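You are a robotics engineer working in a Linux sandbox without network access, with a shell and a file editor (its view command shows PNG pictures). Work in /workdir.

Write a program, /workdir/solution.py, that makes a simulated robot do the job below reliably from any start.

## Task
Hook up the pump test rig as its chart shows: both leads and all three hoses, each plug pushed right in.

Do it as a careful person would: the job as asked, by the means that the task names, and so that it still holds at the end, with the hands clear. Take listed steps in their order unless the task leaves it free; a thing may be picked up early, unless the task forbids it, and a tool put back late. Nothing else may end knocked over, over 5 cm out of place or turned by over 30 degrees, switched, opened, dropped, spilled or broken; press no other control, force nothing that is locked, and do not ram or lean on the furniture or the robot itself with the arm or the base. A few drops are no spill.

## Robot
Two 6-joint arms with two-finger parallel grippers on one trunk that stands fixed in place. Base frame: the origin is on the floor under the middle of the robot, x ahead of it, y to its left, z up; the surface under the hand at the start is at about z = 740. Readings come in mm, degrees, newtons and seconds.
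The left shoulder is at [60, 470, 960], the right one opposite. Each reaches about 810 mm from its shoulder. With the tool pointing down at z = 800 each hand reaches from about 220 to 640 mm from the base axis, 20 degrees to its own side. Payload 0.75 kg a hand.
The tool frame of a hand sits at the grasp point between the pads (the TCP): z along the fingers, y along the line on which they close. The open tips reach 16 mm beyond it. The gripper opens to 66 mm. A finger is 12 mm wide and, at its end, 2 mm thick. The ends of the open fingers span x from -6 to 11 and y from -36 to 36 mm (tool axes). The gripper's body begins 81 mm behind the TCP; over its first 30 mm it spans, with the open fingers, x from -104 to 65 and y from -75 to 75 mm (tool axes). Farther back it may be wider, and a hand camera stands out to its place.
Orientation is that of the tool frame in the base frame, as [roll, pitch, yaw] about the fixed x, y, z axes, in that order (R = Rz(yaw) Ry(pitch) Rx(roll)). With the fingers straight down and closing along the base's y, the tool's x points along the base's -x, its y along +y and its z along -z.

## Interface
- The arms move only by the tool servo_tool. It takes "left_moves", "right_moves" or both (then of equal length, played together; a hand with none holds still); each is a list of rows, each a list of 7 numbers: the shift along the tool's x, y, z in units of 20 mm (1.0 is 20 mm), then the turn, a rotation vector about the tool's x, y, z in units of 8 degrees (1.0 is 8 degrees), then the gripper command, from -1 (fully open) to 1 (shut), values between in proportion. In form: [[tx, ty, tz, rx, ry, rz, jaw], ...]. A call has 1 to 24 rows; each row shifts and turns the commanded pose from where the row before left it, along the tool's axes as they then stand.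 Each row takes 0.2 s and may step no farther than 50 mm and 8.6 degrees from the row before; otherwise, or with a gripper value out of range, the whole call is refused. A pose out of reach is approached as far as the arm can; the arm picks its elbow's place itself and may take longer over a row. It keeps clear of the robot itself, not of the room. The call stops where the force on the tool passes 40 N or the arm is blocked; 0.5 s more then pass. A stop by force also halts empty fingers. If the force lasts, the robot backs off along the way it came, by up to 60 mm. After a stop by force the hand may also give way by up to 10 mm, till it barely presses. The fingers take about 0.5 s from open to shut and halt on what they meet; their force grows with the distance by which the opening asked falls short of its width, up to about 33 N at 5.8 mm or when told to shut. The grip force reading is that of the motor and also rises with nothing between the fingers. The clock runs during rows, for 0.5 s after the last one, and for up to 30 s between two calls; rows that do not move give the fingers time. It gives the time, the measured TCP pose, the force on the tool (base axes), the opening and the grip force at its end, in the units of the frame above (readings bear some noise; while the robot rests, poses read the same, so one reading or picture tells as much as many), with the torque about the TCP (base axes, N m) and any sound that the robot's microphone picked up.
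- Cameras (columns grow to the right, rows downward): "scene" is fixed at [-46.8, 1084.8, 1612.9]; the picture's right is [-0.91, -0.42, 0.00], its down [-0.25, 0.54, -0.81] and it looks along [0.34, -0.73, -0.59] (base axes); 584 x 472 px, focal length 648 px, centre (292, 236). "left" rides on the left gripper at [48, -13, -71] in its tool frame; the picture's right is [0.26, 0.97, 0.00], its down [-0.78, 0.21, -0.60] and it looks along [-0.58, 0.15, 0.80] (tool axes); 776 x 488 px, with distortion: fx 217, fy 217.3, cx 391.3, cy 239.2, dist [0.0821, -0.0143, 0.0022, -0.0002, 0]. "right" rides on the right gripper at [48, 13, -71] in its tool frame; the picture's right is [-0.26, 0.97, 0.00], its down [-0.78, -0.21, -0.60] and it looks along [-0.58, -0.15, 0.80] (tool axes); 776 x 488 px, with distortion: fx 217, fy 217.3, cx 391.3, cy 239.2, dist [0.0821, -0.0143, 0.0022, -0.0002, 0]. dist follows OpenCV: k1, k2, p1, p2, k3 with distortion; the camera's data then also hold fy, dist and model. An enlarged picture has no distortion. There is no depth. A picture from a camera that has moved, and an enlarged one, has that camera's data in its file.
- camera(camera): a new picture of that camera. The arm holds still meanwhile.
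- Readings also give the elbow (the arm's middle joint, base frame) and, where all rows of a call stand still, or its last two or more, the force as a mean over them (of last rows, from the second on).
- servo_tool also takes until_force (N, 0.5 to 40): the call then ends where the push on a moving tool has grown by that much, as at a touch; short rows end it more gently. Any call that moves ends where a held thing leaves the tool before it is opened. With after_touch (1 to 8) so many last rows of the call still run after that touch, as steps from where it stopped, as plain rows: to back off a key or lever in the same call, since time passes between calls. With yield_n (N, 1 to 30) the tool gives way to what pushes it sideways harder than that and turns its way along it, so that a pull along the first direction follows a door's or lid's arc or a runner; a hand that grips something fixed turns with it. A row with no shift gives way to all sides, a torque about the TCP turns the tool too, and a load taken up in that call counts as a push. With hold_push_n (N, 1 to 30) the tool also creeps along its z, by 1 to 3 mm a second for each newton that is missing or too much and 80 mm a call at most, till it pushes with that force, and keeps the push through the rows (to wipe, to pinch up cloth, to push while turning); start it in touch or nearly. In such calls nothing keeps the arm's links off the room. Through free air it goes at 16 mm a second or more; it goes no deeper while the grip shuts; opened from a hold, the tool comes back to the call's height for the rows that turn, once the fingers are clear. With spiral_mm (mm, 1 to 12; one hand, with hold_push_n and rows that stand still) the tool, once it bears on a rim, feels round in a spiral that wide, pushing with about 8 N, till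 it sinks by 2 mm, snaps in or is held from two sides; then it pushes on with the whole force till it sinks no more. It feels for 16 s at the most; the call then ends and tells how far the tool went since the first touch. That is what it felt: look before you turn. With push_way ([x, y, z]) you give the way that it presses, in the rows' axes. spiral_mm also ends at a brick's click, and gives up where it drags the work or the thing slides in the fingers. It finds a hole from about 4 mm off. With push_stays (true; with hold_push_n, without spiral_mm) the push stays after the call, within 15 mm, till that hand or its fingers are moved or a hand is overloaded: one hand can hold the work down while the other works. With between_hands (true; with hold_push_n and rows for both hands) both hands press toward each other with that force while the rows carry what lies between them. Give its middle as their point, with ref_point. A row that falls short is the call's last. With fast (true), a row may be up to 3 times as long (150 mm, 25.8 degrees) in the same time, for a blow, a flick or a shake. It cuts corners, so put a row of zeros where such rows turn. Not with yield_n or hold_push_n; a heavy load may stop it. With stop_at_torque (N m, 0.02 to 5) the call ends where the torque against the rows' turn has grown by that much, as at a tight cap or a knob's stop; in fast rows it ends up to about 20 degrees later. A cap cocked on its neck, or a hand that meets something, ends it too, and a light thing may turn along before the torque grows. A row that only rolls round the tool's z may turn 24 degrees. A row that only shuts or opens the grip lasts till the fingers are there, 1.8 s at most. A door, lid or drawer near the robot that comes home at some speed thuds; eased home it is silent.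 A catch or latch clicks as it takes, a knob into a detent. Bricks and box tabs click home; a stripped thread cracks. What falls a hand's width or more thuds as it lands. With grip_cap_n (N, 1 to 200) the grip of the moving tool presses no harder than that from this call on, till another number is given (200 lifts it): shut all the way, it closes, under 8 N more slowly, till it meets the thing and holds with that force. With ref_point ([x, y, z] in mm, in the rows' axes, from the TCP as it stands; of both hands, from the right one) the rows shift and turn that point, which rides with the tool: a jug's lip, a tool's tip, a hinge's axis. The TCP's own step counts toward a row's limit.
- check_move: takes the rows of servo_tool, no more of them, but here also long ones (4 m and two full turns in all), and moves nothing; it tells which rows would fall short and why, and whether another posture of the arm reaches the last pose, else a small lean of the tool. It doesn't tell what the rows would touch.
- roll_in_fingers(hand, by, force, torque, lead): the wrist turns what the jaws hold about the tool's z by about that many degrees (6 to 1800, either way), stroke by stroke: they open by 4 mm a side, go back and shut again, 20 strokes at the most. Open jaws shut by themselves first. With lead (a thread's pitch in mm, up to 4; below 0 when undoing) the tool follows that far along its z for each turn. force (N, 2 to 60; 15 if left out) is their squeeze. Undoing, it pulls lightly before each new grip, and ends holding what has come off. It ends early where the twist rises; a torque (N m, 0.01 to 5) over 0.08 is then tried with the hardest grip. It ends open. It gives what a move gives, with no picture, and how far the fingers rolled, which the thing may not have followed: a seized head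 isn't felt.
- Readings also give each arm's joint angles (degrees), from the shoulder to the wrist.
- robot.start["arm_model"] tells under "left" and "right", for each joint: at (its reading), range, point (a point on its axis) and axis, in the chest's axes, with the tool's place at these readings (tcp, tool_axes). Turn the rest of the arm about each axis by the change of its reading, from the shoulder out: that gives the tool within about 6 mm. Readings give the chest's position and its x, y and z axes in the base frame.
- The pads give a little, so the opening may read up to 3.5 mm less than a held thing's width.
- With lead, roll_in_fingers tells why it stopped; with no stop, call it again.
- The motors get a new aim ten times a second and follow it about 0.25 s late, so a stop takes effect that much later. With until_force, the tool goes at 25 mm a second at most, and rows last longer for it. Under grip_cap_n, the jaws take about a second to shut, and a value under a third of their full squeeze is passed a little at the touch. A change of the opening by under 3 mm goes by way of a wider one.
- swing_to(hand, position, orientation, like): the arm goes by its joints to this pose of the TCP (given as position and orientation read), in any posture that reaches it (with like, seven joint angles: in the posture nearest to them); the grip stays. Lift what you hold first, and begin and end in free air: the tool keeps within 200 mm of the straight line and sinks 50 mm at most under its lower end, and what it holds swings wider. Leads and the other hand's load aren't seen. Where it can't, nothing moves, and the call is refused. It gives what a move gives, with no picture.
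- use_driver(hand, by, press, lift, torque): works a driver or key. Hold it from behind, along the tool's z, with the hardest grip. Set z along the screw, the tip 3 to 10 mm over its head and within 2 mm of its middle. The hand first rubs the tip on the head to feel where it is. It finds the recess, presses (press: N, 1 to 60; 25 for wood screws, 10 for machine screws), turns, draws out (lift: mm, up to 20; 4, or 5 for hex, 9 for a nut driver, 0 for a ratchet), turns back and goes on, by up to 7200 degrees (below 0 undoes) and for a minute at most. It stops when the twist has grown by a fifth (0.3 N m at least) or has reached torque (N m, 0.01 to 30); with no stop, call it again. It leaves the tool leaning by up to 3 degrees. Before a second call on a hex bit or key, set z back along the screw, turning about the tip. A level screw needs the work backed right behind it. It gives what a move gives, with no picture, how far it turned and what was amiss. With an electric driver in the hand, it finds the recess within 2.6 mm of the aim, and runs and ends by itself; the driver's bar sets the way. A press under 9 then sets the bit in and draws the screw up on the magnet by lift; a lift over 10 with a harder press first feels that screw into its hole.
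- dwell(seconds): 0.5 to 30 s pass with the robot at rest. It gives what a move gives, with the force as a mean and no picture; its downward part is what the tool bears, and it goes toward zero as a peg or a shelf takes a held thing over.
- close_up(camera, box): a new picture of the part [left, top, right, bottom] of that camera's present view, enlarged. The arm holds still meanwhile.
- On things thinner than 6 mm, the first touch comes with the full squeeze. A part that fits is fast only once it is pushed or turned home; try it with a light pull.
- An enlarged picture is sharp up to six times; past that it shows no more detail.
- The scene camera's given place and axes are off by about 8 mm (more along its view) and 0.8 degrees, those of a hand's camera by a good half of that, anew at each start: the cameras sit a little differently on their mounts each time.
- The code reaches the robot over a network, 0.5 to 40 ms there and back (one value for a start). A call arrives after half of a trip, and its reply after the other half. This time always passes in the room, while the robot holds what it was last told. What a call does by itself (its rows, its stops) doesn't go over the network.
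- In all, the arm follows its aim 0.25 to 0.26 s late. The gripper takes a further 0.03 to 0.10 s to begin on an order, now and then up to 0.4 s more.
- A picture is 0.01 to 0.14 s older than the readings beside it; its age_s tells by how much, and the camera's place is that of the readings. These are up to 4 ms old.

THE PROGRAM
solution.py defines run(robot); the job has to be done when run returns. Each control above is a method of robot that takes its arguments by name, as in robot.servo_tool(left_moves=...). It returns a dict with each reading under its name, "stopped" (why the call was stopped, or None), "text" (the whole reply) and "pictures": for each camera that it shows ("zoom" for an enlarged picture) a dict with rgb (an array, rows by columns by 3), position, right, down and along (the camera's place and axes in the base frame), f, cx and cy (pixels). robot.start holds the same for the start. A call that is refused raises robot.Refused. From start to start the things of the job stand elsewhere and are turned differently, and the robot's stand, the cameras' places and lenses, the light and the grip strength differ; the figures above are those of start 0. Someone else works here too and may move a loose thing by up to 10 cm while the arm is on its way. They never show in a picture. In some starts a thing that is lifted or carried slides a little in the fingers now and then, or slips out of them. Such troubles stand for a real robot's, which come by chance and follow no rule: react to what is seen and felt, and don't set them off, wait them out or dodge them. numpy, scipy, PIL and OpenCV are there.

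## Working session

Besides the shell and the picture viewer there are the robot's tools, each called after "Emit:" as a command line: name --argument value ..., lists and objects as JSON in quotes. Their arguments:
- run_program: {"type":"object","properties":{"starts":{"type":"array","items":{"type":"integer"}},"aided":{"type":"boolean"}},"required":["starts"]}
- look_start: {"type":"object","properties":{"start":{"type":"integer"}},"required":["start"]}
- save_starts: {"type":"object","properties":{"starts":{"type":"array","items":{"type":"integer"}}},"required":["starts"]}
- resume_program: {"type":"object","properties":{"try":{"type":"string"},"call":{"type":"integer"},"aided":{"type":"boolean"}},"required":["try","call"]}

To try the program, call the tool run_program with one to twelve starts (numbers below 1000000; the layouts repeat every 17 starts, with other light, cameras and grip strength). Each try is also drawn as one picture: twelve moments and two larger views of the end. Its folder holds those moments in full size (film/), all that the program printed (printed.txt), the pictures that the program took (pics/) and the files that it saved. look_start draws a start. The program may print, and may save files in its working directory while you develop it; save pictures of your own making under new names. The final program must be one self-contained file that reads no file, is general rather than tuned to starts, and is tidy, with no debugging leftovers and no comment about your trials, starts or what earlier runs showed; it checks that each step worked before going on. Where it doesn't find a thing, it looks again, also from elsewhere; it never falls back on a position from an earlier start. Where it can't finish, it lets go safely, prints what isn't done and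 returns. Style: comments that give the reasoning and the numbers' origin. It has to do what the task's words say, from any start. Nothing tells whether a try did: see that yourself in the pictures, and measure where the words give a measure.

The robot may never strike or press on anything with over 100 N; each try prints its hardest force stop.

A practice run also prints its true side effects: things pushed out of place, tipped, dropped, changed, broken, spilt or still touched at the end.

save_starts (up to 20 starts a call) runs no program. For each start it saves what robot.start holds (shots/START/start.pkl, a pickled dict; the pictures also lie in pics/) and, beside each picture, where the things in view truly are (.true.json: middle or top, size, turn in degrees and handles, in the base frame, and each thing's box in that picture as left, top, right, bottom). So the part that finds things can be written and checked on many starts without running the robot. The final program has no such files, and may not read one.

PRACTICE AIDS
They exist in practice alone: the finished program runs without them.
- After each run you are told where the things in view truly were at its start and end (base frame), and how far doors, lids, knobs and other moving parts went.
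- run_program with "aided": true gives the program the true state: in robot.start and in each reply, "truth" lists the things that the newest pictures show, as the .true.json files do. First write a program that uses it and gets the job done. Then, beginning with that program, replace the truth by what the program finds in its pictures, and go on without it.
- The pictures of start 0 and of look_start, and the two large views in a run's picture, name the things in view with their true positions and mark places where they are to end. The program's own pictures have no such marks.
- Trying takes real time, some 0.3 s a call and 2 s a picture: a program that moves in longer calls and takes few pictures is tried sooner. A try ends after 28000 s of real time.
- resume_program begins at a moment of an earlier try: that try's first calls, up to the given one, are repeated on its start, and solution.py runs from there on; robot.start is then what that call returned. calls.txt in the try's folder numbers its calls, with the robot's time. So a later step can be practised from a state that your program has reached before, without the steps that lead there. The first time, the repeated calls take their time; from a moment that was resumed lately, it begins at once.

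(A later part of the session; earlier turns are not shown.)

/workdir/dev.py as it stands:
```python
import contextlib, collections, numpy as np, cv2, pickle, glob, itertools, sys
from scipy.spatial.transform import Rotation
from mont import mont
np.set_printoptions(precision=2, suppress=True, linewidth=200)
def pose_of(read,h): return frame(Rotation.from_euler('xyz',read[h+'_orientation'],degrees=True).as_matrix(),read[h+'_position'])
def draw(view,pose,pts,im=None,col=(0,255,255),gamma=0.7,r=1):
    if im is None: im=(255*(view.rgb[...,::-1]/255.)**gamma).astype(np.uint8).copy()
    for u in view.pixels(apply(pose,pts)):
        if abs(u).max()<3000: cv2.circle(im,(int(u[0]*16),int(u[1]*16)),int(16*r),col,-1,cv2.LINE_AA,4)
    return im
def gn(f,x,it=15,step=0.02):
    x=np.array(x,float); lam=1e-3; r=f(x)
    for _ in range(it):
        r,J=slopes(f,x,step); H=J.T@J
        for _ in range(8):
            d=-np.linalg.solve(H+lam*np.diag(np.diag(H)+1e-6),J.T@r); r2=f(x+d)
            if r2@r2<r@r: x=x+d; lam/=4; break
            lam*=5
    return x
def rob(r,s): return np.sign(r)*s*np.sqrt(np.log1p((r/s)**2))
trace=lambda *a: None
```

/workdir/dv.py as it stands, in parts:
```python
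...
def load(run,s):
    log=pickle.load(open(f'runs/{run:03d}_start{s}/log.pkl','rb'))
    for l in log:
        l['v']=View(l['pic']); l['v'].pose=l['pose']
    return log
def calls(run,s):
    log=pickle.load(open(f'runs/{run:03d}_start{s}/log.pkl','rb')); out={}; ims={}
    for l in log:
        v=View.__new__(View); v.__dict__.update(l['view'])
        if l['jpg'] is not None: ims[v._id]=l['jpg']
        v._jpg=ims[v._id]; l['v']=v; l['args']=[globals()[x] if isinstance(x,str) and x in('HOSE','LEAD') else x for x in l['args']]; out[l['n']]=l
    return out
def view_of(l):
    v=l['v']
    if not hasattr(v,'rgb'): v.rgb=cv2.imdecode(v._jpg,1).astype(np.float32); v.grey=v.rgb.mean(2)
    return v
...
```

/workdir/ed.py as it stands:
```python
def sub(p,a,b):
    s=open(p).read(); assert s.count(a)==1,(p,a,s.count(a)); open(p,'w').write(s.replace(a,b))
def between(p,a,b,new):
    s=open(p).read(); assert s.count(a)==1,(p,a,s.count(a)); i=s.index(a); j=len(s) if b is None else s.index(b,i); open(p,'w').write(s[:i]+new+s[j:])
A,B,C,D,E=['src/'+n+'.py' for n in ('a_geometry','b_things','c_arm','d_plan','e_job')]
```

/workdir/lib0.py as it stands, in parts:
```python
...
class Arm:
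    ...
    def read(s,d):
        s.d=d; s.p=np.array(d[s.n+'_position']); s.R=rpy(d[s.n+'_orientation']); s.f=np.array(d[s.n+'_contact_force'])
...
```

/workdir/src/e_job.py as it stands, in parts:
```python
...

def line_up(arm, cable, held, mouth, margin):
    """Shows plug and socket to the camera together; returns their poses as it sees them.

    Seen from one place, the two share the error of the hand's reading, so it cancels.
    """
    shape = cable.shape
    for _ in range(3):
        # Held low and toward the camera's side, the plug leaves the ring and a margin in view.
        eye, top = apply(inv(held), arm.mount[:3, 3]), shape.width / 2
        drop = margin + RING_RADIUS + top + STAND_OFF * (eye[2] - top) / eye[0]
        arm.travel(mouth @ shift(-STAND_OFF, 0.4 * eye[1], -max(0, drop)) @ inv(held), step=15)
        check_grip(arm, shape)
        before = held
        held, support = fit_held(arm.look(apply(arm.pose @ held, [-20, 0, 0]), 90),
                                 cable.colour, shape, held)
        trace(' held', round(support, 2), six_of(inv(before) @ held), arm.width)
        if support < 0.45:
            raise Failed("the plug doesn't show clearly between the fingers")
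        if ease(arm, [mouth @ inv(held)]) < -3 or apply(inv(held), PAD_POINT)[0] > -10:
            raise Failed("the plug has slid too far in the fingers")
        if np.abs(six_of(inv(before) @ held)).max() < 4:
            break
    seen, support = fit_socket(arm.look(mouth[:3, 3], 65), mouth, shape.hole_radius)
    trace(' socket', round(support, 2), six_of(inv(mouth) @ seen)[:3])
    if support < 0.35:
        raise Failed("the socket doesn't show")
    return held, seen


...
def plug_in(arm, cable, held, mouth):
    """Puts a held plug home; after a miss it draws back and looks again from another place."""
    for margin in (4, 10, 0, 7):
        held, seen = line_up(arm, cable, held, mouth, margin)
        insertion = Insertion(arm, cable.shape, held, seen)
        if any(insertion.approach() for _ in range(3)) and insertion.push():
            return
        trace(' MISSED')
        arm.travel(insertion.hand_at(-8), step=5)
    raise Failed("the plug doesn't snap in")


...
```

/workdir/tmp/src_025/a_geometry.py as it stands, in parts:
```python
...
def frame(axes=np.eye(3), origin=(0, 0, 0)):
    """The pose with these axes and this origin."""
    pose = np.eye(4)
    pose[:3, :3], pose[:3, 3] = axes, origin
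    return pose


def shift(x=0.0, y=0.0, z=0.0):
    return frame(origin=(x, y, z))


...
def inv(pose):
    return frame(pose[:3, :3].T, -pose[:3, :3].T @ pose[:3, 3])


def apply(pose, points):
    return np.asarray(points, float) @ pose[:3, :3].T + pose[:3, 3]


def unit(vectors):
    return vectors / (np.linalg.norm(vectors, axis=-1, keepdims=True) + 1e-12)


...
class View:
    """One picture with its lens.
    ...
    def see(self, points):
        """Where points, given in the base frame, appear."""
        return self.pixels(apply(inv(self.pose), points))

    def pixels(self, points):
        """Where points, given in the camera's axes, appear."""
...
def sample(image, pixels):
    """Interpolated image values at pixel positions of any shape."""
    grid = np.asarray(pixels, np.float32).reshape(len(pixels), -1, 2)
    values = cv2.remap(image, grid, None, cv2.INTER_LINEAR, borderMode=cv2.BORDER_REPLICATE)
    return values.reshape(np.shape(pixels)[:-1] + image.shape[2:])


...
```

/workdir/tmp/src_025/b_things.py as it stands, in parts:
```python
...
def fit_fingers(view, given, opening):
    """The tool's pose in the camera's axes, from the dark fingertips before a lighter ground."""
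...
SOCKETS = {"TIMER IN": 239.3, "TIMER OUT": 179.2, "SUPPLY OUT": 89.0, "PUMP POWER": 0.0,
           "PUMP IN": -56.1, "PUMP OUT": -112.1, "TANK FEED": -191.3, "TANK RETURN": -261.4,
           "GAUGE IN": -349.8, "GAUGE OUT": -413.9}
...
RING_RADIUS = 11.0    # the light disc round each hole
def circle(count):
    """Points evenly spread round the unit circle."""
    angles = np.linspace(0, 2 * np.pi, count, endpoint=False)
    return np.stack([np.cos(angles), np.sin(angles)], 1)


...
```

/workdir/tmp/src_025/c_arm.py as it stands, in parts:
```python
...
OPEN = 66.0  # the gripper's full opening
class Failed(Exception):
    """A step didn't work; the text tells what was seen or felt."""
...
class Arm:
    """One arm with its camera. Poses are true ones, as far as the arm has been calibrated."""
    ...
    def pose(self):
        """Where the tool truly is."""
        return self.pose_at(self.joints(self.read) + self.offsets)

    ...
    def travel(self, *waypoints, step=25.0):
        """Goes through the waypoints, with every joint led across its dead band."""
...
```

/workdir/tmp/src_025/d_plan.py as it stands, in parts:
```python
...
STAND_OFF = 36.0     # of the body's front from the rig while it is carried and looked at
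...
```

View /workdir/tmp/m.png

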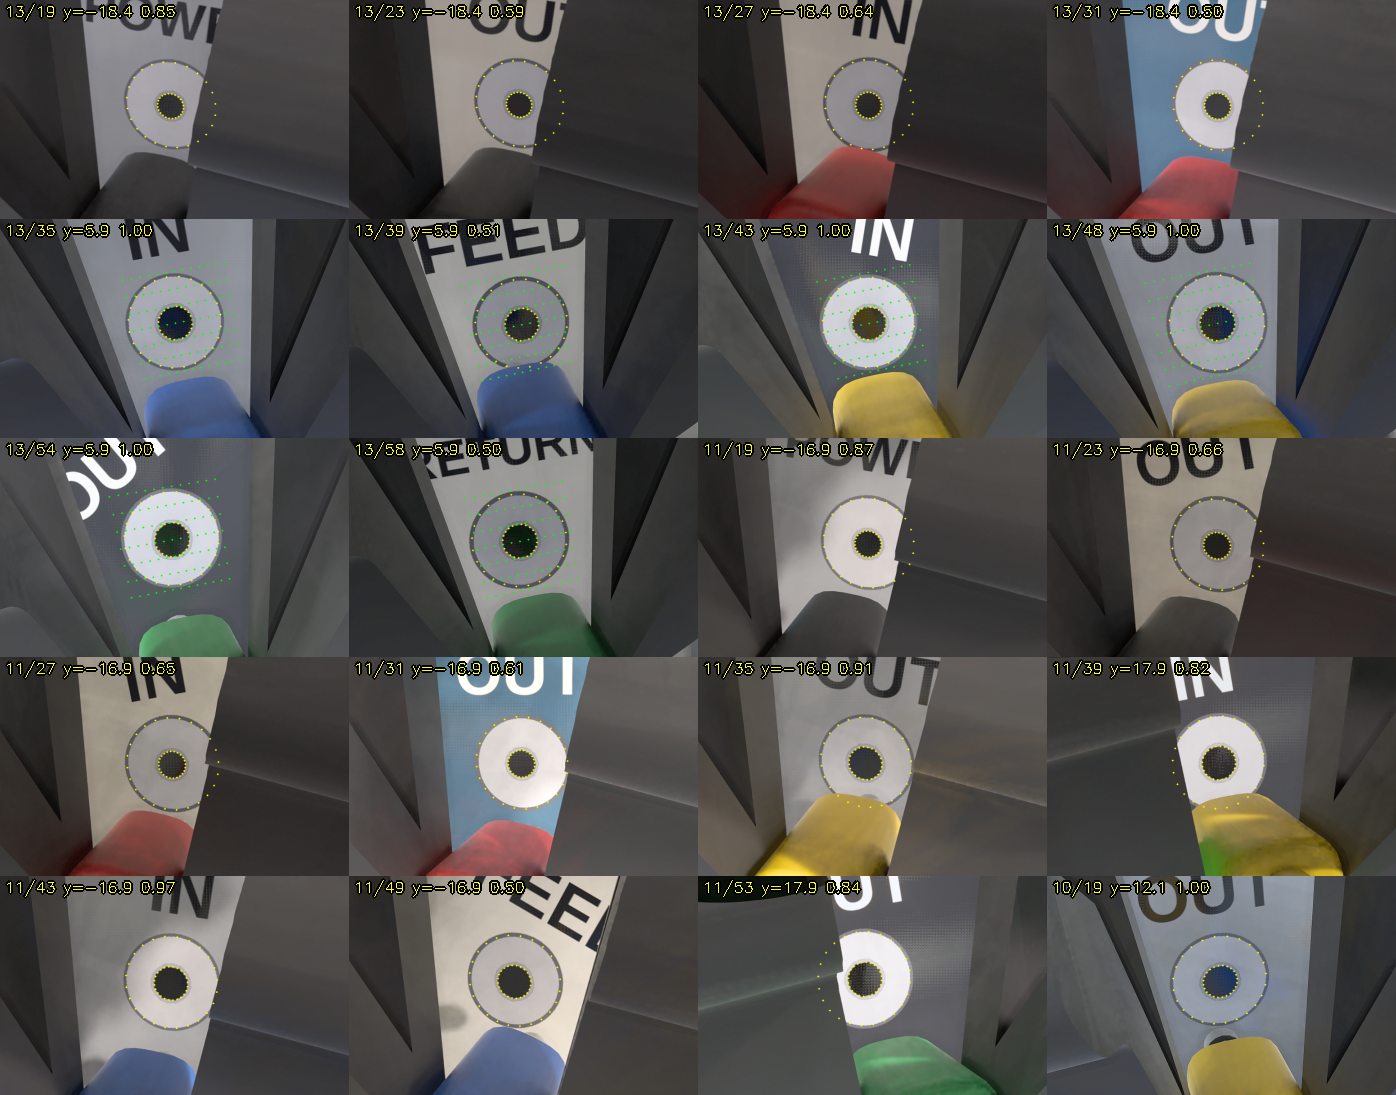

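```bash
cd /workdir && cat > t19.py <<'E'
exec(open('dv.py').read())
import collections
R=collections.defaultdict(list)
for r,s in ((21,13),(20,10),(20,14),(21,5),(21,6),(21,15),(21,16),(23,167),(23,146)):
    C=calls(r,s); L=[l for l in C.values() if l['fn']=='fit_socket']
    names=[t.split()[2:4] for t in []]
    ys=np.array([l['args'][0][1,3] for l in L]); y0=ys.max()-239.3
    for l in L:
        v=view_of(l); S=l['res'][0]
        name=min(SOCKETS,key=lambda n:abs(SOCKETS[n]+y0-l['args'][0][1,3]))
        rad=np.arange(1.5,14,.05)
        P=apply(S,rad[:,None,None]*np.c_[np.zeros(48),circle(48)])
        prof=np.median(sample(v.grey,v.see(P)),1); d=np.gradient(cv2.GaussianBlur(prof[:,None],(0,0),2)[:,0])
        m=(rad>9)&(rad<11.8); h=(rad>2)&(rad<4.6)
        R[name].append((round(rad[m][d[m].argmin()],2),round(rad[h][d[h].argmax()],2),round(float(l['res'][1]),2),round((inv(l['args'][0])@S)[0,3],1)))
for n in SOCKETS:
    a=np.array(R[n]); print(n.ljust(12),'ring',a[:,0],'\n    hole',a[:,1],'\n    sup',a[:,2],'\n    dx',a[:,3])
E
OMP_NUM_THREADS=1 python3 t19.py
```

```text
TIMER IN     ring [10.7  10.9  10.8  10.95 10.9  10.75 10.7  10.85 10.9 ] 
    hole [3.25 3.3  3.3  3.35 3.3  3.3  3.25 3.3  3.3 ] 
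    sup [0.64 0.98 0.79 0.91 0.98 0.75 0.71 0.99 0.98] 
    dx [0.7 1.5 1.2 1.4 1.3 1.1 1.  1.5 1.6]
TIMER OUT    ring [10.6  10.9  10.75 10.9  10.95 10.7  10.75 10.85 10.75] 
    hole [3.25 3.3  3.25 3.3  3.3  3.25 3.25 3.3  3.3 ] 
    sup [0.59 0.99 0.72 0.97 0.84 0.7  0.73 0.93 0.8 ] 
    dx [0.6 1.4 1.1 1.7 1.2 1.2 0.8 1.4 1.1]
SUPPLY OUT   ring [10.5  10.7  10.65 10.75 10.5  10.6  10.5  10.65 10.6 ] 
    hole [3.25 3.3  3.3  3.3  3.25 3.25 3.25 3.25 3.3 ] 
    sup [0.5  0.69 0.66 0.72 0.53 0.62 0.5  0.62 0.66] 
    dx [-0.1  0.9  0.7  0.9  0.4  0.7  0.1  0.6  0.7]
PUMP POWER   ring [10.85 10.95 10.95 10.95 10.95 10.95 10.9  10.95 10.95] 
    hole [3.25 3.3  3.3  3.3  3.3  3.3  3.3  3.3  3.3 ] 
    sup [0.85 0.99 0.96 0.99 0.9  0.99 0.99 0.89 0.99] 
    dx [0.8 1.3 1.  0.8 1.  1.2 1.5 0.7 1.4]
PUMP IN      ring [10.95 10.9  10.95 10.95 10.9  10.95 10.9  10.9  10.9  10.9 ] 
    hole [4.   4.   4.   4.05 4.   4.05 4.   4.   4.05 4.  ] 
    sup [1.   0.86 1.   1.   1.   1.   1.   1.   0.91 0.92] 
    dx [1.9 1.2 1.5 1.2 1.4 1.5 1.5 1.5 1.1 1.3]
PUMP OUT     ring [10.95 10.95 10.95 10.95 10.95 10.95 10.85 10.95 10.95] 
    hole [4.05 4.05 4.   4.   4.05 4.05 4.   4.05 4.05] 
    sup [1.   1.   1.   1.   1.   1.   0.87 0.97 1.  ] 
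    dx [1.9 1.3 2.3 2.  1.  1.  0.9 1.4 1.8]
TANK FEED    ring [10.55 10.6  10.5  10.55 10.6  10.65 10.55 10.55 10.6 ] 
    hole [4.   4.05 4.   4.   4.   4.   4.   4.   4.  ] 
    sup [0.51 0.5  0.5  0.5  0.5  0.5  0.5  0.5  0.5 ] 
    dx [0.6 0.5 0.8 0.6 0.8 0.7 0.5 0.6 0.7]
TANK RETURN  ring [10.65 10.6  10.65 10.65 10.65 10.6  10.65 10.65 10.65] 
    hole [4.   4.05 4.   4.   4.   4.05 4.   4.   4.  ] 
    sup [0.5 0.5 0.5 0.5 0.5 0.5 0.5 0.5 0.5] 
    dx [0.8 0.6 0.9 0.8 0.9 0.6 0.6 0.8 0.7]
GAUGE IN     ring [10.95 10.95 11.   11.   10.95 10.95 11.   11.   10.95 10.95] 
    hole [4.05 4.05 4.   4.   4.   4.05 4.05 4.05 4.05 4.05] 
    sup [1.   1.   0.98 1.   1.   1.   1.   1.   1.   1.  ] 
    dx [1.1 1.3 0.8 1.1 1.6 1.6 0.7 0.6 1.7 0.9]
GAUGE OUT    ring [10.95 10.95 11.   11.   10.95 10.95 11.   11.   10.95 10.95] 
    hole [4.05 4.05 4.   4.   4.   4.05 4.05 4.05 4.05 4.  ] 
    sup [1. 1. 1. 1. 1. 1. 1. 1. 1. 1.] 
    dx [1.4 1.4 0.4 0.9 2.2 1.5 0.4 0.6 1.2 1.1]
```

```bash
cd /workdir && cat > tmp/e1.py <<'E'
from ed import *
sub(E,'''def line_up(arm, cable, held, mouth, margin):
    """Shows plug and socket to the camera together; returns their poses as it sees them.

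    Seen from one place, the two share the error of the hand's reading, so it cancels.
    """
    shape = cable.shape
    for _ in range(3):
        # Held low and toward the camera's side, the plug leaves the ring and a margin in view.
        eye, top = apply(inv(held), arm.mount[:3, 3]), shape.width / 2
        drop = margin + RING_RADIUS + top + STAND_OFF * (eye[2] - top) / eye[0]
        arm.travel(mouth @ shift(-STAND_OFF, 0.4 * eye[1], -max(0, drop)) @ inv(held), step=15)
''','''def line_up(arm, cable, held, mouth, farther, margin):
    """Shows plug and socket to the camera together; returns their poses, or None for one unseen.

    Seen from one place, the two share the error of the hand's reading, so it cancels. The
    camera looks at the socket between the fingers and a margin above the plug.
    """
    shape = cable.shape
    for _ in range(3):
        # The hand goes toward the camera's side, and farther once the camera sits over 12 mm
        # out: then the near finger's carrier hides 2 mm more of the rig for each mm.
        eye, top = apply(inv(held), arm.mount[:3, 3]), shape.width / 2
        aside = np.sign(eye[1]) * (np.interp(abs(eye[1]), [0, 12, 24], [0, 5, 22]) + farther)
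        drop = margin + RING_RADIUS + top + STAND_OFF * (eye[2] - top) / eye[0]
        arm.travel(mouth @ shift(-STAND_OFF, aside, -max(0, drop)) @ inv(held), step=15)
''')
sub(E,'''    if support < 0.35:
        raise Failed("the socket doesn't show")
    return held, seen
''','''    # The ring's edge is unsure on a light face, but the hole's alone gives a support of 0.5.
    return held, seen if support >= 0.35 else None
''')
sub(E,'''    """Puts a held plug home; after a miss it draws back and looks again from another place."""
    for margin in (4, 10, 0, 7):
        held, seen = line_up(arm, cable, held, mouth, margin)
        insertion''','''    """Puts a held plug home; if it can't see or misses the socket, it looks from elsewhere."""
    for farther, margin in ((0, 4), (4, 10), (-4, 0), (7, 7)):
        held, seen = line_up(arm, cable, held, mouth, farther, margin)
        if seen is None:
            continue
        insertion''')
sub(E,'''    raise Failed("the plug doesn't snap in")''','''    raise Failed("the socket doesn't show" if seen is None else "the plug doesn't snap in")''')
sub(E,"returns their poses, or None for one unseen.","returns their poses (None: socket not seen).")
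E
PYTHONPATH=. python3 tmp/e1.py && ./build.sh x_dev.py && grep -n "def line_up" -A32 src/e_job.py; ls shots
```

```text
52:def line_up(arm, cable, held, mouth, farther, margin):
53-    """Shows plug and socket to the camera together; returns their poses (None: socket not seen).
54-
55-    Seen from one place, the two share the error of the hand's reading, so it cancels. The
56-    camera looks at the socket between the fingers and a margin above the plug.
57-    """
58-    shape = cable.shape
59-    for _ in range(3):
60-        # The hand goes toward the camera's side, and farther once the camera sits over 12 mm
61-        # out: then the near finger's carrier hides 2 mm more of the rig for each mm.
62-        eye, top = apply(inv(held), arm.mount[:3, 3]), shape.width / 2
63-        aside = np.sign(eye[1]) * (np.interp(abs(eye[1]), [0, 12, 24], [0, 5, 22]) + farther)
64-        drop = margin + RING_RADIUS + top + STAND_OFF * (eye[2] - top) / eye[0]
65-        arm.travel(mouth @ shift(-STAND_OFF, aside, -max(0, drop)) @ inv(held), step=15)
66-        check_grip(arm, shape)
67-        before = held
68-        held, support = fit_held(arm.look(apply(arm.pose @ held, [-20, 0, 0]), 90),
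69-                                 cable.colour, shape, held)
70-        trace(' held', round(support, 2), six_of(inv(before) @ held), arm.width)
71-        if support < 0.45:
72-            raise Failed("the plug doesn't show clearly between the fingers")
73-        if ease(arm, [mouth @ inv(held)]) < -3 or apply(inv(held), PAD_POINT)[0] > -10:
74-            raise Failed("the plug has slid too far in the fingers")
75-        if np.abs(six_of(inv(before) @ held)).max() < 4:
76-            break
77-    seen, support = fit_socket(arm.look(mouth[:3, 3], 65), mouth, shape.hole_radius)
78-    trace(' socket', round(support, 2), six_of(inv(mouth) @ seen)[:3])
79-    # The ring's edge is unsure on a light face, but the hole's alone gives a support of 0.5.
80-    return held, seen if support >= 0.35 else None
81-
82-
83-class Insertion:
84-    """Feeds a held plug's pin into a socket. Depths are those of the pin's tip, in mm."""
0
1
10
11
12
13
14
15
16
2
3
4
5
6
7
8
9
```

Emit:
save_starts --starts '[3001,3002,3003,3004,3005,3006,3007,3008,3009,3010,3011,3012,3013,3014,3015,3016,3017,3018,3019,3020]'

```text
shots/3001: start.pkl, pics/000_scene.true.json, pics/000_right.true.json, pics/000_left.true.json
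shots/3002: start.pkl, pics/000_scene.true.json, pics/000_right.true.json, pics/000_left.true.json
shots/3003: start.pkl, pics/000_scene.true.json, pics/000_right.true.json, pics/000_left.true.json
shots/3004: start.pkl, pics/000_scene.true.json, pics/000_right.true.json, pics/000_left.true.json
shots/3005: start.pkl, pics/000_scene.true.json, pics/000_right.true.json, pics/000_left.true.json
shots/3006: start.pkl, pics/000_scene.true.json, pics/000_right.true.json, pics/000_left.true.json
shots/3007: start.pkl, pics/000_scene.true.json, pics/000_right.true.json, pics/000_left.true.json
shots/3008: start.pkl, pics/000_scene.true.json, pics/000_right.true.json, pics/000_left.true.json
shots/3009: start.pkl, pics/000_scene.true.json, pics/000_right.true.json, pics/000_left.true.json
shots/3010: start.pkl, pics/000_scene.true.json, pics/000_right.true.json, pics/000_left.true.json
shots/3011: start.pkl, pics/000_scene.true.json, pics/000_right.true.json, pics/000_left.true.json
shots/3012: start.pkl, pics/000_scene.true.json, pics/000_right.true.json, pics/000_left.true.json
shots/3013: start.pkl, pics/000_scene.true.json, pics/000_right.true.json, pics/000_left.true.json
shots/3014: start.pkl, pics/000_scene.true.json, pics/000_right.true.json, pics/000_left.true.json
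shots/3015: start.pkl, pics/000_scene.true.json, pics/000_right.true.json, pics/000_left.true.json
shots/3016: start.pkl, pics/000_scene.true.json, pics/000_right.true.json, pics/000_left.true.json
shots/3017: start.pkl, pics/000_scene.true.json, pics/000_right.true.json, pics/000_left.true.json
shots/3018: start.pkl, pics/000_scene.true.json, pics/000_right.true.json, pics/000_left.true.json
shots/3019: start.pkl, pics/000_scene.true.json, pics/000_right.true.json, pics/000_left.true.json
shots/3020: start.pkl, pics/000_scene.true.json, pics/000_right.true.json, pics/000_left.true.json
```

Emit:
save_starts --starts '[3021,3022,3023,3024,3025,3026,3027,3028,3029,3030,3031,3032,3033,3034,3035,3036,3037,3038,3039,3040]'

```text
shots/3021: start.pkl, pics/000_scene.true.json, pics/000_right.true.json, pics/000_left.true.json
shots/3022: start.pkl, pics/000_scene.true.json, pics/000_right.true.json, pics/000_left.true.json
shots/3023: start.pkl, pics/000_scene.true.json, pics/000_right.true.json, pics/000_left.true.json
shots/3024: start.pkl, pics/000_scene.true.json, pics/000_right.true.json, pics/000_left.true.json
shots/3025: start.pkl, pics/000_scene.true.json, pics/000_right.true.json, pics/000_left.true.json
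shots/3026: start.pkl, pics/000_scene.true.json, pics/000_right.true.json, pics/000_left.true.json
shots/3027: start.pkl, pics/000_scene.true.json, pics/000_right.true.json, pics/000_left.true.json
shots/3028: start.pkl, pics/000_scene.true.json, pics/000_right.true.json, pics/000_left.true.json
shots/3029: start.pkl, pics/000_scene.true.json, pics/000_right.true.json, pics/000_left.true.json
shots/3030: start.pkl, pics/000_scene.true.json, pics/000_right.true.json, pics/000_left.true.json
shots/3031: start.pkl, pics/000_scene.true.json, pics/000_right.true.json, pics/000_left.true.json
shots/3032: start.pkl, pics/000_scene.true.json, pics/000_right.true.json, pics/000_left.true.json
shots/3033: start.pkl, pics/000_scene.true.json, pics/000_right.true.json, pics/000_left.true.json
shots/3034: start.pkl, pics/000_scene.true.json, pics/000_right.true.json, pics/000_left.true.json
shots/3035: start.pkl, pics/000_scene.true.json, pics/000_right.true.json, pics/000_left.true.json
shots/3036: start.pkl, pics/000_scene.true.json, pics/000_right.true.json, pics/000_left.true.json
shots/3037: start.pkl, pics/000_scene.true.json, pics/000_right.true.json, pics/000_left.true.json
shots/3038: start.pkl, pics/000_scene.true.json, pics/000_right.true.json, pics/000_left.true.json
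shots/3039: start.pkl, pics/000_scene.true.json, pics/000_right.true.json, pics/000_left.true.json
shots/3040: start.pkl, pics/000_scene.true.json, pics/000_right.true.json, pics/000_left.true.json
```

Emit:
save_starts --starts '[3041,3042,3043,3044,3045,3046,3047,3048,3049,3050,3051,3052,3053,3054,3055,3056,3057,3058,3059,2013]'

```text
shots/3041: start.pkl, pics/000_scene.true.json, pics/000_right.true.json, pics/000_left.true.json
shots/3042: start.pkl, pics/000_scene.true.json, pics/000_right.true.json, pics/000_left.true.json
shots/3043: start.pkl, pics/000_scene.true.json, pics/000_right.true.json, pics/000_left.true.json
shots/3044: start.pkl, pics/000_scene.true.json, pics/000_right.true.json, pics/000_left.true.json
shots/3045: start.pkl, pics/000_scene.true.json, pics/000_right.true.json, pics/000_left.true.json
shots/3046: start.pkl, pics/000_scene.true.json, pics/000_right.true.json, pics/000_left.true.json
shots/3047: start.pkl, pics/000_scene.true.json, pics/000_right.true.json, pics/000_left.true.json
shots/3048: start.pkl, pics/000_scene.true.json, pics/000_right.true.json, pics/000_left.true.json
shots/3049: start.pkl, pics/000_scene.true.json, pics/000_right.true.json, pics/000_left.true.json
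shots/3050: start.pkl, pics/000_scene.true.json, pics/000_right.true.json, pics/000_left.true.json
shots/3051: start.pkl, pics/000_scene.true.json, pics/000_right.true.json, pics/000_left.true.json
shots/3052: start.pkl, pics/000_scene.true.json, pics/000_right.true.json, pics/000_left.true.json
shots/3053: start.pkl, pics/000_scene.true.json, pics/000_right.true.json, pics/000_left.true.json
shots/3054: start.pkl, pics/000_scene.true.json, pics/000_right.true.json, pics/000_left.true.json
shots/3055: start.pkl, pics/000_scene.true.json, pics/000_right.true.json, pics/000_left.true.json
shots/3056: start.pkl, pics/000_scene.true.json, pics/000_right.true.json, pics/000_left.true.json
shots/3057: start.pkl, pics/000_scene.true.json, pics/000_right.true.json, pics/000_left.true.json
shots/3058: start.pkl, pics/000_scene.true.json, pics/000_right.true.json, pics/000_left.true.json
shots/3059: start.pkl, pics/000_scene.true.json, pics/000_right.true.json, pics/000_left.true.json
shots/2013: start.pkl, pics/000_scene.true.json, pics/000_right.true.json, pics/000_left.true.json
```

```bash
cd /workdir && cat > t20.py <<'E'
exec(open('dv.py').read())
import sys
class R: pass
out=[]
for s in sorted(int(d.split('/')[1]) for d in glob.glob('shots/*')):
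    st=pickle.load(open(f'shots/{s}/start.pkl','rb')); r=R(); r.start=st
    row=[s]
    for name in('left','right'):
        a=Arm(r,name); w=View(st['pictures'][name]); w.pose=a.pose@a.mount
        # make an enlarged pinhole picture toward the fingers
        z=unit(apply(inv(w.pose),apply(a.pose,[0,0,5]))); x=unit(np.cross([0,1,0],z)); ax=np.stack([x,np.cross(z,x),z],1)
        u,v=np.meshgrid(np.arange(776.),np.arange(488.)); rays=np.stack([(u-388)/535,(v-244)/535,np.ones_like(u)],-1)@ax.T
        rgb=sample(w.rgb,w.pixels(rays*100)); P=w.pose@frame(ax)
        zv=View(dict(rgb=rgb,f=535,cx=388,cy=244,position=P[:3,3],right=P[:3,0],down=P[:3,1],along=P[:3,2]))
        tool,sup=fit_fingers(zv,inv(zv.pose)@a.pose,OPEN)
        d=inv(tool)[:3,3]-a.given_mount[:3,3]
        row+=[*d.round(1),round(float(sup),2)]
    row.append(round(float(View(st['pictures']['left']).grey.mean()))); row.append(round(float(View(st['pictures']['right']).grey.mean())))
    out.append(row)
out=np.array(out); np.set_printoptions(suppress=True,linewidth=200,precision=2)
print(out[:,1:].std(0)); print(out[:,1:].mean(0))
k=np.abs(out[:,[1,2,3,5,6,7]]).max(1)>7
print(out[k|(out[:,0]==2013)|(out[:,0]==13)]); print(out[np.argsort(out[:,9]+out[:,10])[[0,1,2,3,-3,-2,-1]]])
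E
OMP_NUM_THREADS=1 python3 t20.py
```

```text
[ 3.61  2.97  4.44  0.04  4.02  2.87  4.06  0.07 13.31 13.36]
[-1.17  0.76  0.62  0.97 -1.49  0.68  0.01  0.91 91.17 96.26]
[[   0.     -2.9     3.9     7.7     1.      6.2     5.2    -4.      0.87  150.    113.  ]
 [   3.     -0.1     7.6     3.3     0.99   -0.4    -0.1    -3.8     0.93   91.     99.  ]
 [   4.     -3.3     2.9     8.6     0.98    6.3     1.3    -3.2     0.85  103.     98.  ]
 [   7.     -4.3     4.      9.6     1.     -1.7     0.3    -2.2     1.    100.    122.  ]
 [  13.     -6.1    -7.2    -0.1     0.98   -2.     -7.2     0.9     0.92   80.     93.  ]
 [2013.     -6.5    -5.8     2.      0.89   -5.2    -1.7    -1.9     0.96   85.     91.  ]
 [3002.      4.2     0.8    -5.6     0.99   -8.5    -0.4     2.2     0.93   81.     76.  ]
 [3003.    -10.6    -0.      4.9     0.89   -0.8     6.4     2.      0.95   69.     76.  ]
 [3009.     -5.7     2.8    11.      0.97   -0.8     2.6     4.3     0.98   87.    108.  ]
 [3015.     -5.5     2.2     9.2     1.     -3.      1.1     1.8     0.95   85.    108.  ]
 [3023.     -8.7    -0.8     4.8     0.91   -5.9     3.5     6.2     0.97   95.     78.  ]
 [3024.      2.3     4.3     2.      1.     -7.7     1.2     3.9     0.9    90.     88.  ]
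 [3026.     -3.4    -0.4     3.2     1.     -0.3    -4.      7.8     0.91   87.     97.  ]
 [3030.     -1.7    -2.8    -0.8     0.97   -8.1    -0.6     5.      0.94   99.    102.  ]
 [3032.     -4.2     6.6     5.5     0.98   -7.1     1.4     0.2     0.95   87.     84.  ]
 [3033.      2.6    -4.6    -9.3     0.97   -3.4    -0.7    -9.5     0.78   91.     82.  ]
 [3035.     -2.8    -2.     -1.6     0.98    7.8    -1.    -11.7     0.94   92.    111.  ]
 [3050.     -4.9    -0.4     2.7     1.    -12.1    -1.5     3.5     0.92   77.     80.  ]
 [3051.     -0.6     2.4    -1.      1.      7.5     6.2    -3.3     0.93   96.    111.  ]
 [3052.     -0.6     0.4    -2.1     0.98    2.     -1.2    -7.7     0.91   73.     81.  ]
 [3055.     -3.4     0.5    -3.6     0.98   -8.6    -2.3     8.2     0.89   80.     80.  ]
 [3056.     -5.4     2.     11.1     0.99   -5.6     2.7    -5.9     0.89   82.     83.  ]
 [3058.      1.5     3.6    -4.      1.     -5.      1.1     7.4     0.97   93.     96.  ]]
[[3006.     -4.      2.4     0.4     0.94    0.6     0.3    -6.5     1.     64.     80.  ]
 [3003.    -10.6    -0.      4.9     0.89   -0.8     6.4     2.      0.95   69.     76.  ]
 [3048.      0.9     1.3    -5.8     0.95    0.5    -2.4    -1.4     0.82   68.     82.  ]
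 [3052.     -0.6     0.4    -2.1     0.98    2.     -1.2    -7.7     0.91   73.     81.  ]
 [3016.     -5.2     0.6     6.5     0.96   -2.6    -0.4     4.6     1.    119.    110.  ]
 [   9.     -4.6     3.5     5.4     0.97    2.      1.2     0.8     0.91  118.    141.  ]
 [   0.     -2.9     3.9     7.7     1.      6.2     5.2    -4.      0.87  150.    113.  ]]
```

Emit:
run_program --starts '[2013,3003,3050,3033,3023,3035]'

```text
start 2013: the program ran to its end; ended at 803 s after 479 calls; force stops 0; side effects: none; picture: runs/029_start2013/film.png
truly, at the start (base frame, mm): red lead middle [390.0, 431.0, 743.0]; red power plug middle [513.0, 422.0, 748.0], turned -110.0 degrees; red power plug middle [489.0, 357.0, 748.0], turned -110.0 degrees; black lead middle [369.0, 283.0, 743.0]; black power plug middle [486.0, 243.0, 748.0], turned -125.0 degrees; black power plug middle [445.0, 186.0, 748.0], turned -125.0 degrees; blue hose middle [371.0, 46.0, 744.0]; blue hose plug middle [483.0, 104.0, 748.0], turned -78.0 degrees; blue hose plug middle [496.0, 35.0, 748.0], turned -78.0 degrees; yellow hose middle [284.0, -10.0, 746.0]; yellow hose plug middle [403.0, 33.0, 749.0], turned -88.0 degrees; yellow hose plug middle [406.0, -43.0, 748.0], turned -87.0 degrees; green hose middle [286.0, -176.0, 744.0]; green hose plug middle [406.0, -140.0, 748.0], turned -89.0 degrees; green hose plug middle [407.0, -210.0, 748.0], turned -89.0 degrees; cell pack middle [370.0, -355.0, 748.0], turned 0.0 degrees
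truly, at the end (base frame, mm): red lead middle [448.0, 346.0, 766.0]; red power plug middle [560.0, 418.0, 792.0], turned -90.0 degrees; red power plug middle [560.0, 268.0, 792.0], turned -90.0 degrees; black lead middle [450.0, 267.0, 767.0]; black power plug middle [560.0, 358.0, 792.0], turned -90.0 degrees; black power plug middle [560.0, 179.0, 792.0], turned -89.0 degrees; blue hose middle [447.0, 58.0, 766.0]; blue hose plug middle [562.0, 123.0, 792.0], turned -90.0 degrees; blue hose plug middle [562.0, -12.0, 792.0], turned -90.0 degrees; yellow hose middle [458.0, -53.0, 769.0]; yellow hose plug middle [562.0, 67.0, 791.0], turned -90.0 degrees; yellow hose plug middle [562.0, -170.0, 792.0], turned -90.0 degrees; green hose middle [448.0, -156.0, 767.0]; green hose plug middle [562.0, -82.0, 792.0], turned -90.0 degrees; green hose plug middle [562.0, -234.0, 792.0], turned -90.0 degrees; brown spares box right front ear middle [330.0, -521.0, 741.0], turned to -0.0 degrees (shut 90.0, open 0.0)
truly, parts that move: brown spares box right front ear turns from 90 (shut) to 0 (open) degrees: -0 at the start, -0 to -0 on the way, -0 at the end; brown spares box inner wall turns from 90 (shut) to 0 (open) degrees: -0 at the start, -0 to -0 on the way, -0 at the end
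All ten plugs are seen right in. missed 0 relay 0 door 3 press 1 stops 0 heard [] calls 479 ["with the blue cable: the fingers don't get down beside the plug"]

start 3003: the program ran to its end; ended at 685 s after 427 calls; force stops 0; side effects: none; picture: runs/029_start3003/film.png
truly, at the start (base frame, mm): red lead middle [322.0, 355.0, 743.0]; red power plug middle [435.0, 404.0, 748.0], turned -83.0 degrees; red power plug middle [444.0, 335.0, 748.0], turned -83.0 degrees; black lead middle [357.0, 167.0, 743.0]; black power plug middle [442.0, 258.0, 748.0], turned -59.0 degrees; black power plug middle [477.0, 198.0, 748.0], turned -59.0 degrees; blue hose middle [326.0, 55.0, 744.0]; blue hose plug middle [421.0, 137.0, 748.0], turned -66.0 degrees; blue hose plug middle [450.0, 73.0, 748.0], turned -66.0 degrees; yellow hose middle [317.0, -67.0, 744.0]; yellow hose plug middle [432.0, -18.0, 748.0], turned -83.0 degrees; yellow hose plug middle [440.0, -87.0, 748.0], turned -83.0 degrees; green hose middle [348.0, -166.0, 744.0]; green hose plug middle [472.0, -177.0, 748.0], turned -111.0 degrees; green hose plug middle [447.0, -242.0, 748.0], turned -111.0 degrees; cell pack middle [320.0, -355.0, 748.0], turned 0.0 degrees
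truly, at the end (base frame, mm): red lead middle [398.0, 346.0, 766.0]; red power plug middle [510.0, 418.0, 792.0], turned -90.0 degrees; red power plug middle [510.0, 268.0, 792.0], turned -90.0 degrees; black lead middle [400.0, 269.0, 766.0]; black power plug middle [510.0, 358.0, 792.0], turned -90.0 degrees; black power plug middle [510.0, 179.0, 792.0], turned -90.0 degrees; blue hose middle [397.0, 56.0, 767.0]; blue hose plug middle [512.0, 123.0, 792.0], turned -90.0 degrees; blue hose plug middle [512.0, -12.0, 792.0], turned -90.0 degrees; yellow hose middle [409.0, -53.0, 769.0]; yellow hose plug middle [512.0, 68.0, 792.0], turned -91.0 degrees; yellow hose plug middle [512.0, -170.0, 792.0], turned -90.0 degrees; green hose middle [398.0, -159.0, 766.0]; green hose plug middle [511.0, -82.0, 792.0], turned -90.0 degrees; green hose plug middle [512.0, -234.0, 792.0], turned -90.0 degrees; brown spares box right front ear middle [280.0, -521.0, 741.0], turned to -0.0 degrees (shut 90.0, open 0.0)
truly, parts that move: brown spares box right front ear turns from 90 (shut) to 0 (open) degrees: -0 at the start, -0 to -0 on the way, -0 at the end
All ten plugs are seen right in. missed 0 relay 0 door 4 press 0 stops 0 heard [] calls 427 ["with the yellow cable: the fingers don't get down beside the plug"]

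start 3050: the program ran to its end; ended at 692 s after 430 calls; force stops 0; side effects: none; picture: runs/029_start3050/film.png
truly, at the start (base frame, mm): red lead middle [390.0, 431.0, 743.0]; red power plug middle [513.0, 422.0, 748.0], turned -110.0 degrees; red power plug middle [489.0, 357.0, 748.0], turned -110.0 degrees; black lead middle [369.0, 283.0, 743.0]; black power plug middle [486.0, 243.0, 748.0], turned -125.0 degrees; black power plug middle [445.0, 186.0, 748.0], turned -125.0 degrees; blue hose middle [371.0, 46.0, 744.0]; blue hose plug middle [483.0, 103.0, 748.0], turned -79.0 degrees; blue hose plug middle [496.0, 35.0, 748.0], turned -78.0 degrees; yellow hose middle [284.0, -10.0, 746.0]; yellow hose plug middle [403.0, 33.0, 749.0], turned -88.0 degrees; yellow hose plug middle [406.0, -43.0, 748.0], turned -87.0 degrees; green hose middle [286.0, -176.0, 744.0]; green hose plug middle [406.0, -140.0, 748.0], turned -89.0 degrees; green hose plug middle [407.0, -210.0, 748.0], turned -89.0 degrees
truly, at the end (base frame, mm): red lead middle [448.0, 345.0, 766.0]; red power plug middle [560.0, 418.0, 792.0], turned -90.0 degrees; red power plug middle [560.0, 268.0, 792.0], turned -90.0 degrees; black lead middle [450.0, 267.0, 767.0]; black power plug middle [560.0, 358.0, 793.0], turned -90.0 degrees; black power plug middle [560.0, 179.0, 792.0], turned -90.0 degrees; blue hose middle [447.0, 58.0, 767.0]; blue hose plug middle [562.0, 123.0, 792.0], turned -90.0 degrees; blue hose plug middle [562.0, -12.0, 792.0], turned -89.0 degrees; yellow hose middle [458.0, -53.0, 771.0]; yellow hose plug middle [562.0, 67.0, 792.0], turned -91.0 degrees; yellow hose plug middle [562.0, -170.0, 792.0], turned -90.0 degrees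; green hose middle [448.0, -156.0, 768.0]; green hose plug middle [562.0, -82.0, 792.0], turned -90.0 degrees; green hose plug middle [562.0, -234.0, 792.0], turned -90.0 degrees; brown spares box right front ear middle [330.0, -521.0, 741.0], turned to -0.0 degrees (shut 90.0, open 0.0)
truly, parts that move: brown spares box right front ear turns from 90 (shut) to 0 (open) degrees: -0 at the start, -0 to -0 on the way, -0 at the end; brown spares box inner wall turns from 90 (shut) to 0 (open) degrees: -0 at the start, -0 to -0 on the way, -0 at the end; brown spares box left front ear turns from 90 (shut) to 0 (open) degrees: -0 at the start, -0 to -0 on the way, -0 at the end
All ten plugs are seen right in. missed 0 relay 0 door 2 press 0 stops 0 heard [] calls 430 []

start 3033: the program ran to its end; ended at 693 s after 426 calls; force stops 0; side effects: none; picture: runs/029_start3033/film.png
truly, at the start (base frame, mm): red lead middle [390.0, 431.0, 743.0]; red power plug middle [513.0, 422.0, 748.0], turned -110.0 degrees; red power plug middle [489.0, 357.0, 748.0], turned -110.0 degrees; black lead middle [369.0, 283.0, 743.0]; black power plug middle [486.0, 243.0, 748.0], turned -125.0 degrees; black power plug middle [445.0, 186.0, 748.0], turned -125.0 degrees; blue hose middle [371.0, 46.0, 744.0]; blue hose plug middle [483.0, 104.0, 748.0], turned -78.0 degrees; blue hose plug middle [496.0, 35.0, 748.0], turned -78.0 degrees; yellow hose middle [284.0, -10.0, 746.0]; yellow hose plug middle [403.0, 33.0, 749.0], turned -88.0 degrees; yellow hose plug middle [406.0, -43.0, 748.0], turned -87.0 degrees; green hose middle [286.0, -176.0, 744.0]; green hose plug middle [406.0, -140.0, 748.0], turned -89.0 degrees; green hose plug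 middle [407.0, -210.0, 748.0], turned -89.0 degrees; cell pack middle [370.0, -355.0, 748.0], turned 0.0 degrees
truly, at the end (base frame, mm): red lead middle [448.0, 346.0, 766.0]; red power plug middle [559.0, 418.0, 792.0], turned -90.0 degrees; red power plug middle [560.0, 268.0, 792.0], turned -90.0 degrees; black lead middle [450.0, 267.0, 766.0]; black power plug middle [559.0, 358.0, 791.0], turned -90.0 degrees; black power plug middle [560.0, 179.0, 792.0], turned -90.0 degrees; blue hose middle [447.0, 58.0, 766.0]; blue hose plug middle [562.0, 123.0, 792.0], turned -90.0 degrees; blue hose plug middle [562.0, -12.0, 792.0], turned -90.0 degrees; yellow hose middle [458.0, -53.0, 771.0]; yellow hose plug middle [562.0, 67.0, 792.0], turned -90.0 degrees; yellow hose plug middle [562.0, -170.0, 792.0], turned -90.0 degrees; green hose middle [448.0, -156.0, 767.0]; green hose plug middle [562.0, -82.0, 792.0], turned -90.0 degrees; green hose plug middle [562.0, -234.0, 792.0], turned -90.0 degrees; brown spares box right front ear middle [330.0, -521.0, 741.0], turned to -0.0 degrees (shut 90.0, open 0.0)
truly, parts that move: brown spares box right front ear turns from 90 (shut) to 0 (open) degrees: -0 at the start, -0 to -0 on the way, -0 at the end; brown spares box inner wall turns from 90 (shut) to 0 (open) degrees: -0 at the start, -0 to -0 on the way, -0 at the end
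All ten plugs are seen right in. missed 0 relay 0 door 2 press 0 stops 0 heard [] calls 426 []

start 3023: the program ran to its end; ended at 733 s after 455 calls; force stops 0; side effects: none; picture: runs/029_start3023/film.png
truly, at the start (base frame, mm): red lead middle [357.0, 363.0, 743.0]; red power plug middle [481.0, 369.0, 748.0], turned -104.0 degrees; red power plug middle [464.0, 301.0, 748.0], turned -104.0 degrees; black lead middle [359.0, 166.0, 743.0]; black power plug middle [482.0, 184.0, 748.0], turned -98.0 degrees; black power plug middle [472.0, 115.0, 748.0], turned -98.0 degrees; blue hose middle [334.0, 66.0, 744.0]; blue hose plug middle [458.0, 49.0, 748.0], turned -114.0 degrees; blue hose plug middle [429.0, -15.0, 748.0], turned -114.0 degrees; yellow hose middle [290.0, -183.0, 744.0]; yellow hose plug middle [397.0, -109.0, 748.0], turned -66.0 degrees; yellow hose plug middle [412.0, -180.0, 748.0], turned -68.0 degrees; green hose middle [304.0, -299.0, 744.0]; green hose plug middle [421.0, -245.0, 748.0], turned -79.0 degrees; green hose plug middle [425.0, -315.0, 748.0], turned -80.0 degrees; cell pack middle [320.0, -405.0, 748.0], turned 0.0 degrees
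truly, at the end (base frame, mm): red lead middle [397.0, 294.0, 765.0]; red power plug middle [510.0, 368.0, 792.0], turned -90.0 degrees; red power plug middle [509.0, 218.0, 791.0], turned -90.0 degrees; black lead middle [400.0, 218.0, 767.0]; black power plug middle [510.0, 308.0, 792.0], turned -90.0 degrees; black power plug middle [509.0, 129.0, 792.0], turned -90.0 degrees; blue hose middle [397.0, 8.0, 767.0]; blue hose plug middle [512.0, 73.0, 792.0], turned -90.0 degrees; blue hose plug middle [512.0, -62.0, 792.0], turned -91.0 degrees; yellow hose middle [408.0, -101.0, 770.0]; yellow hose plug middle [512.0, 17.0, 792.0], turned -90.0 degrees; yellow hose plug middle [512.0, -220.0, 792.0], turned -90.0 degrees; green hose middle [398.0, -210.0, 768.0]; green hose plug middle [512.0, -132.0, 792.0], turned -90.0 degrees; green hose plug middle [512.0, -284.0, 792.0], turned -90.0 degrees; cell pack middle [320.0, -405.0, 748.0], turned 0.0 degrees
All ten plugs are seen right in. missed 0 relay 0 door 2 press 1 stops 0 heard [] calls 455 []

start 3035: the program ran to its end; ended at 748 s after 460 calls; force stops 0; side effects: none; picture: runs/029_start3035/film.png
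truly, at the start (base frame, mm): red lead middle [350.0, 291.0, 743.0]; red power plug middle [468.0, 328.0, 748.0], turned -89.0 degrees; red power plug middle [470.0, 258.0, 748.0], turned -89.0 degrees; black lead middle [280.0, 217.0, 743.0]; black power plug middle [403.0, 232.0, 748.0], turned -100.0 degrees; black power plug middle [392.0, 163.0, 748.0], turned -100.0 degrees; blue hose middle [305.0, 111.0, 744.0]; blue hose plug middle [430.0, 101.0, 748.0], turned -111.0 degrees; blue hose plug middle [405.0, 36.0, 748.0], turned -111.0 degrees; yellow hose middle [260.0, -132.0, 744.0]; yellow hose plug middle [367.0, -67.0, 748.0], turned -75.0 degrees; yellow hose plug middle [385.0, -134.0, 748.0], turned -75.0 degrees; green hose middle [311.0, -304.0, 744.0]; green hose plug middle [396.0, -212.0, 748.0], turned -59.0 degrees; green hose plug middle [432.0, -272.0, 748.0], turned -59.0 degrees
truly, at the end (base frame, mm): red lead middle [398.0, 295.0, 766.0]; red power plug middle [509.0, 368.0, 792.0], turned -89.0 degrees; red power plug middle [510.0, 218.0, 792.0], turned -89.0 degrees; black lead middle [401.0, 213.0, 764.0]; black power plug middle [509.0, 308.0, 791.0], turned -89.0 degrees; black power plug middle [509.0, 129.0, 792.0], turned -89.0 degrees; blue hose middle [397.0, 4.0, 768.0]; blue hose plug middle [512.0, 73.0, 792.0], turned -90.0 degrees; blue hose plug middle [512.0, -62.0, 792.0], turned -90.0 degrees; yellow hose middle [409.0, -101.0, 767.0]; yellow hose plug middle [512.0, 17.0, 792.0], turned -90.0 degrees; yellow hose plug middle [512.0, -220.0, 792.0], turned -90.0 degrees; green hose middle [398.0, -210.0, 766.0]; green hose plug middle [512.0, -132.0, 791.0], turned -90.0 degrees; green hose plug middle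 [512.0, -284.0, 792.0], turned -90.0 degrees; cell pack middle [320.0, -405.0, 748.0], turned 0.0 degrees
All ten plugs are seen right in. missed 0 relay 0 door 3 press 1 stops 0 heard [] calls 460 []
```

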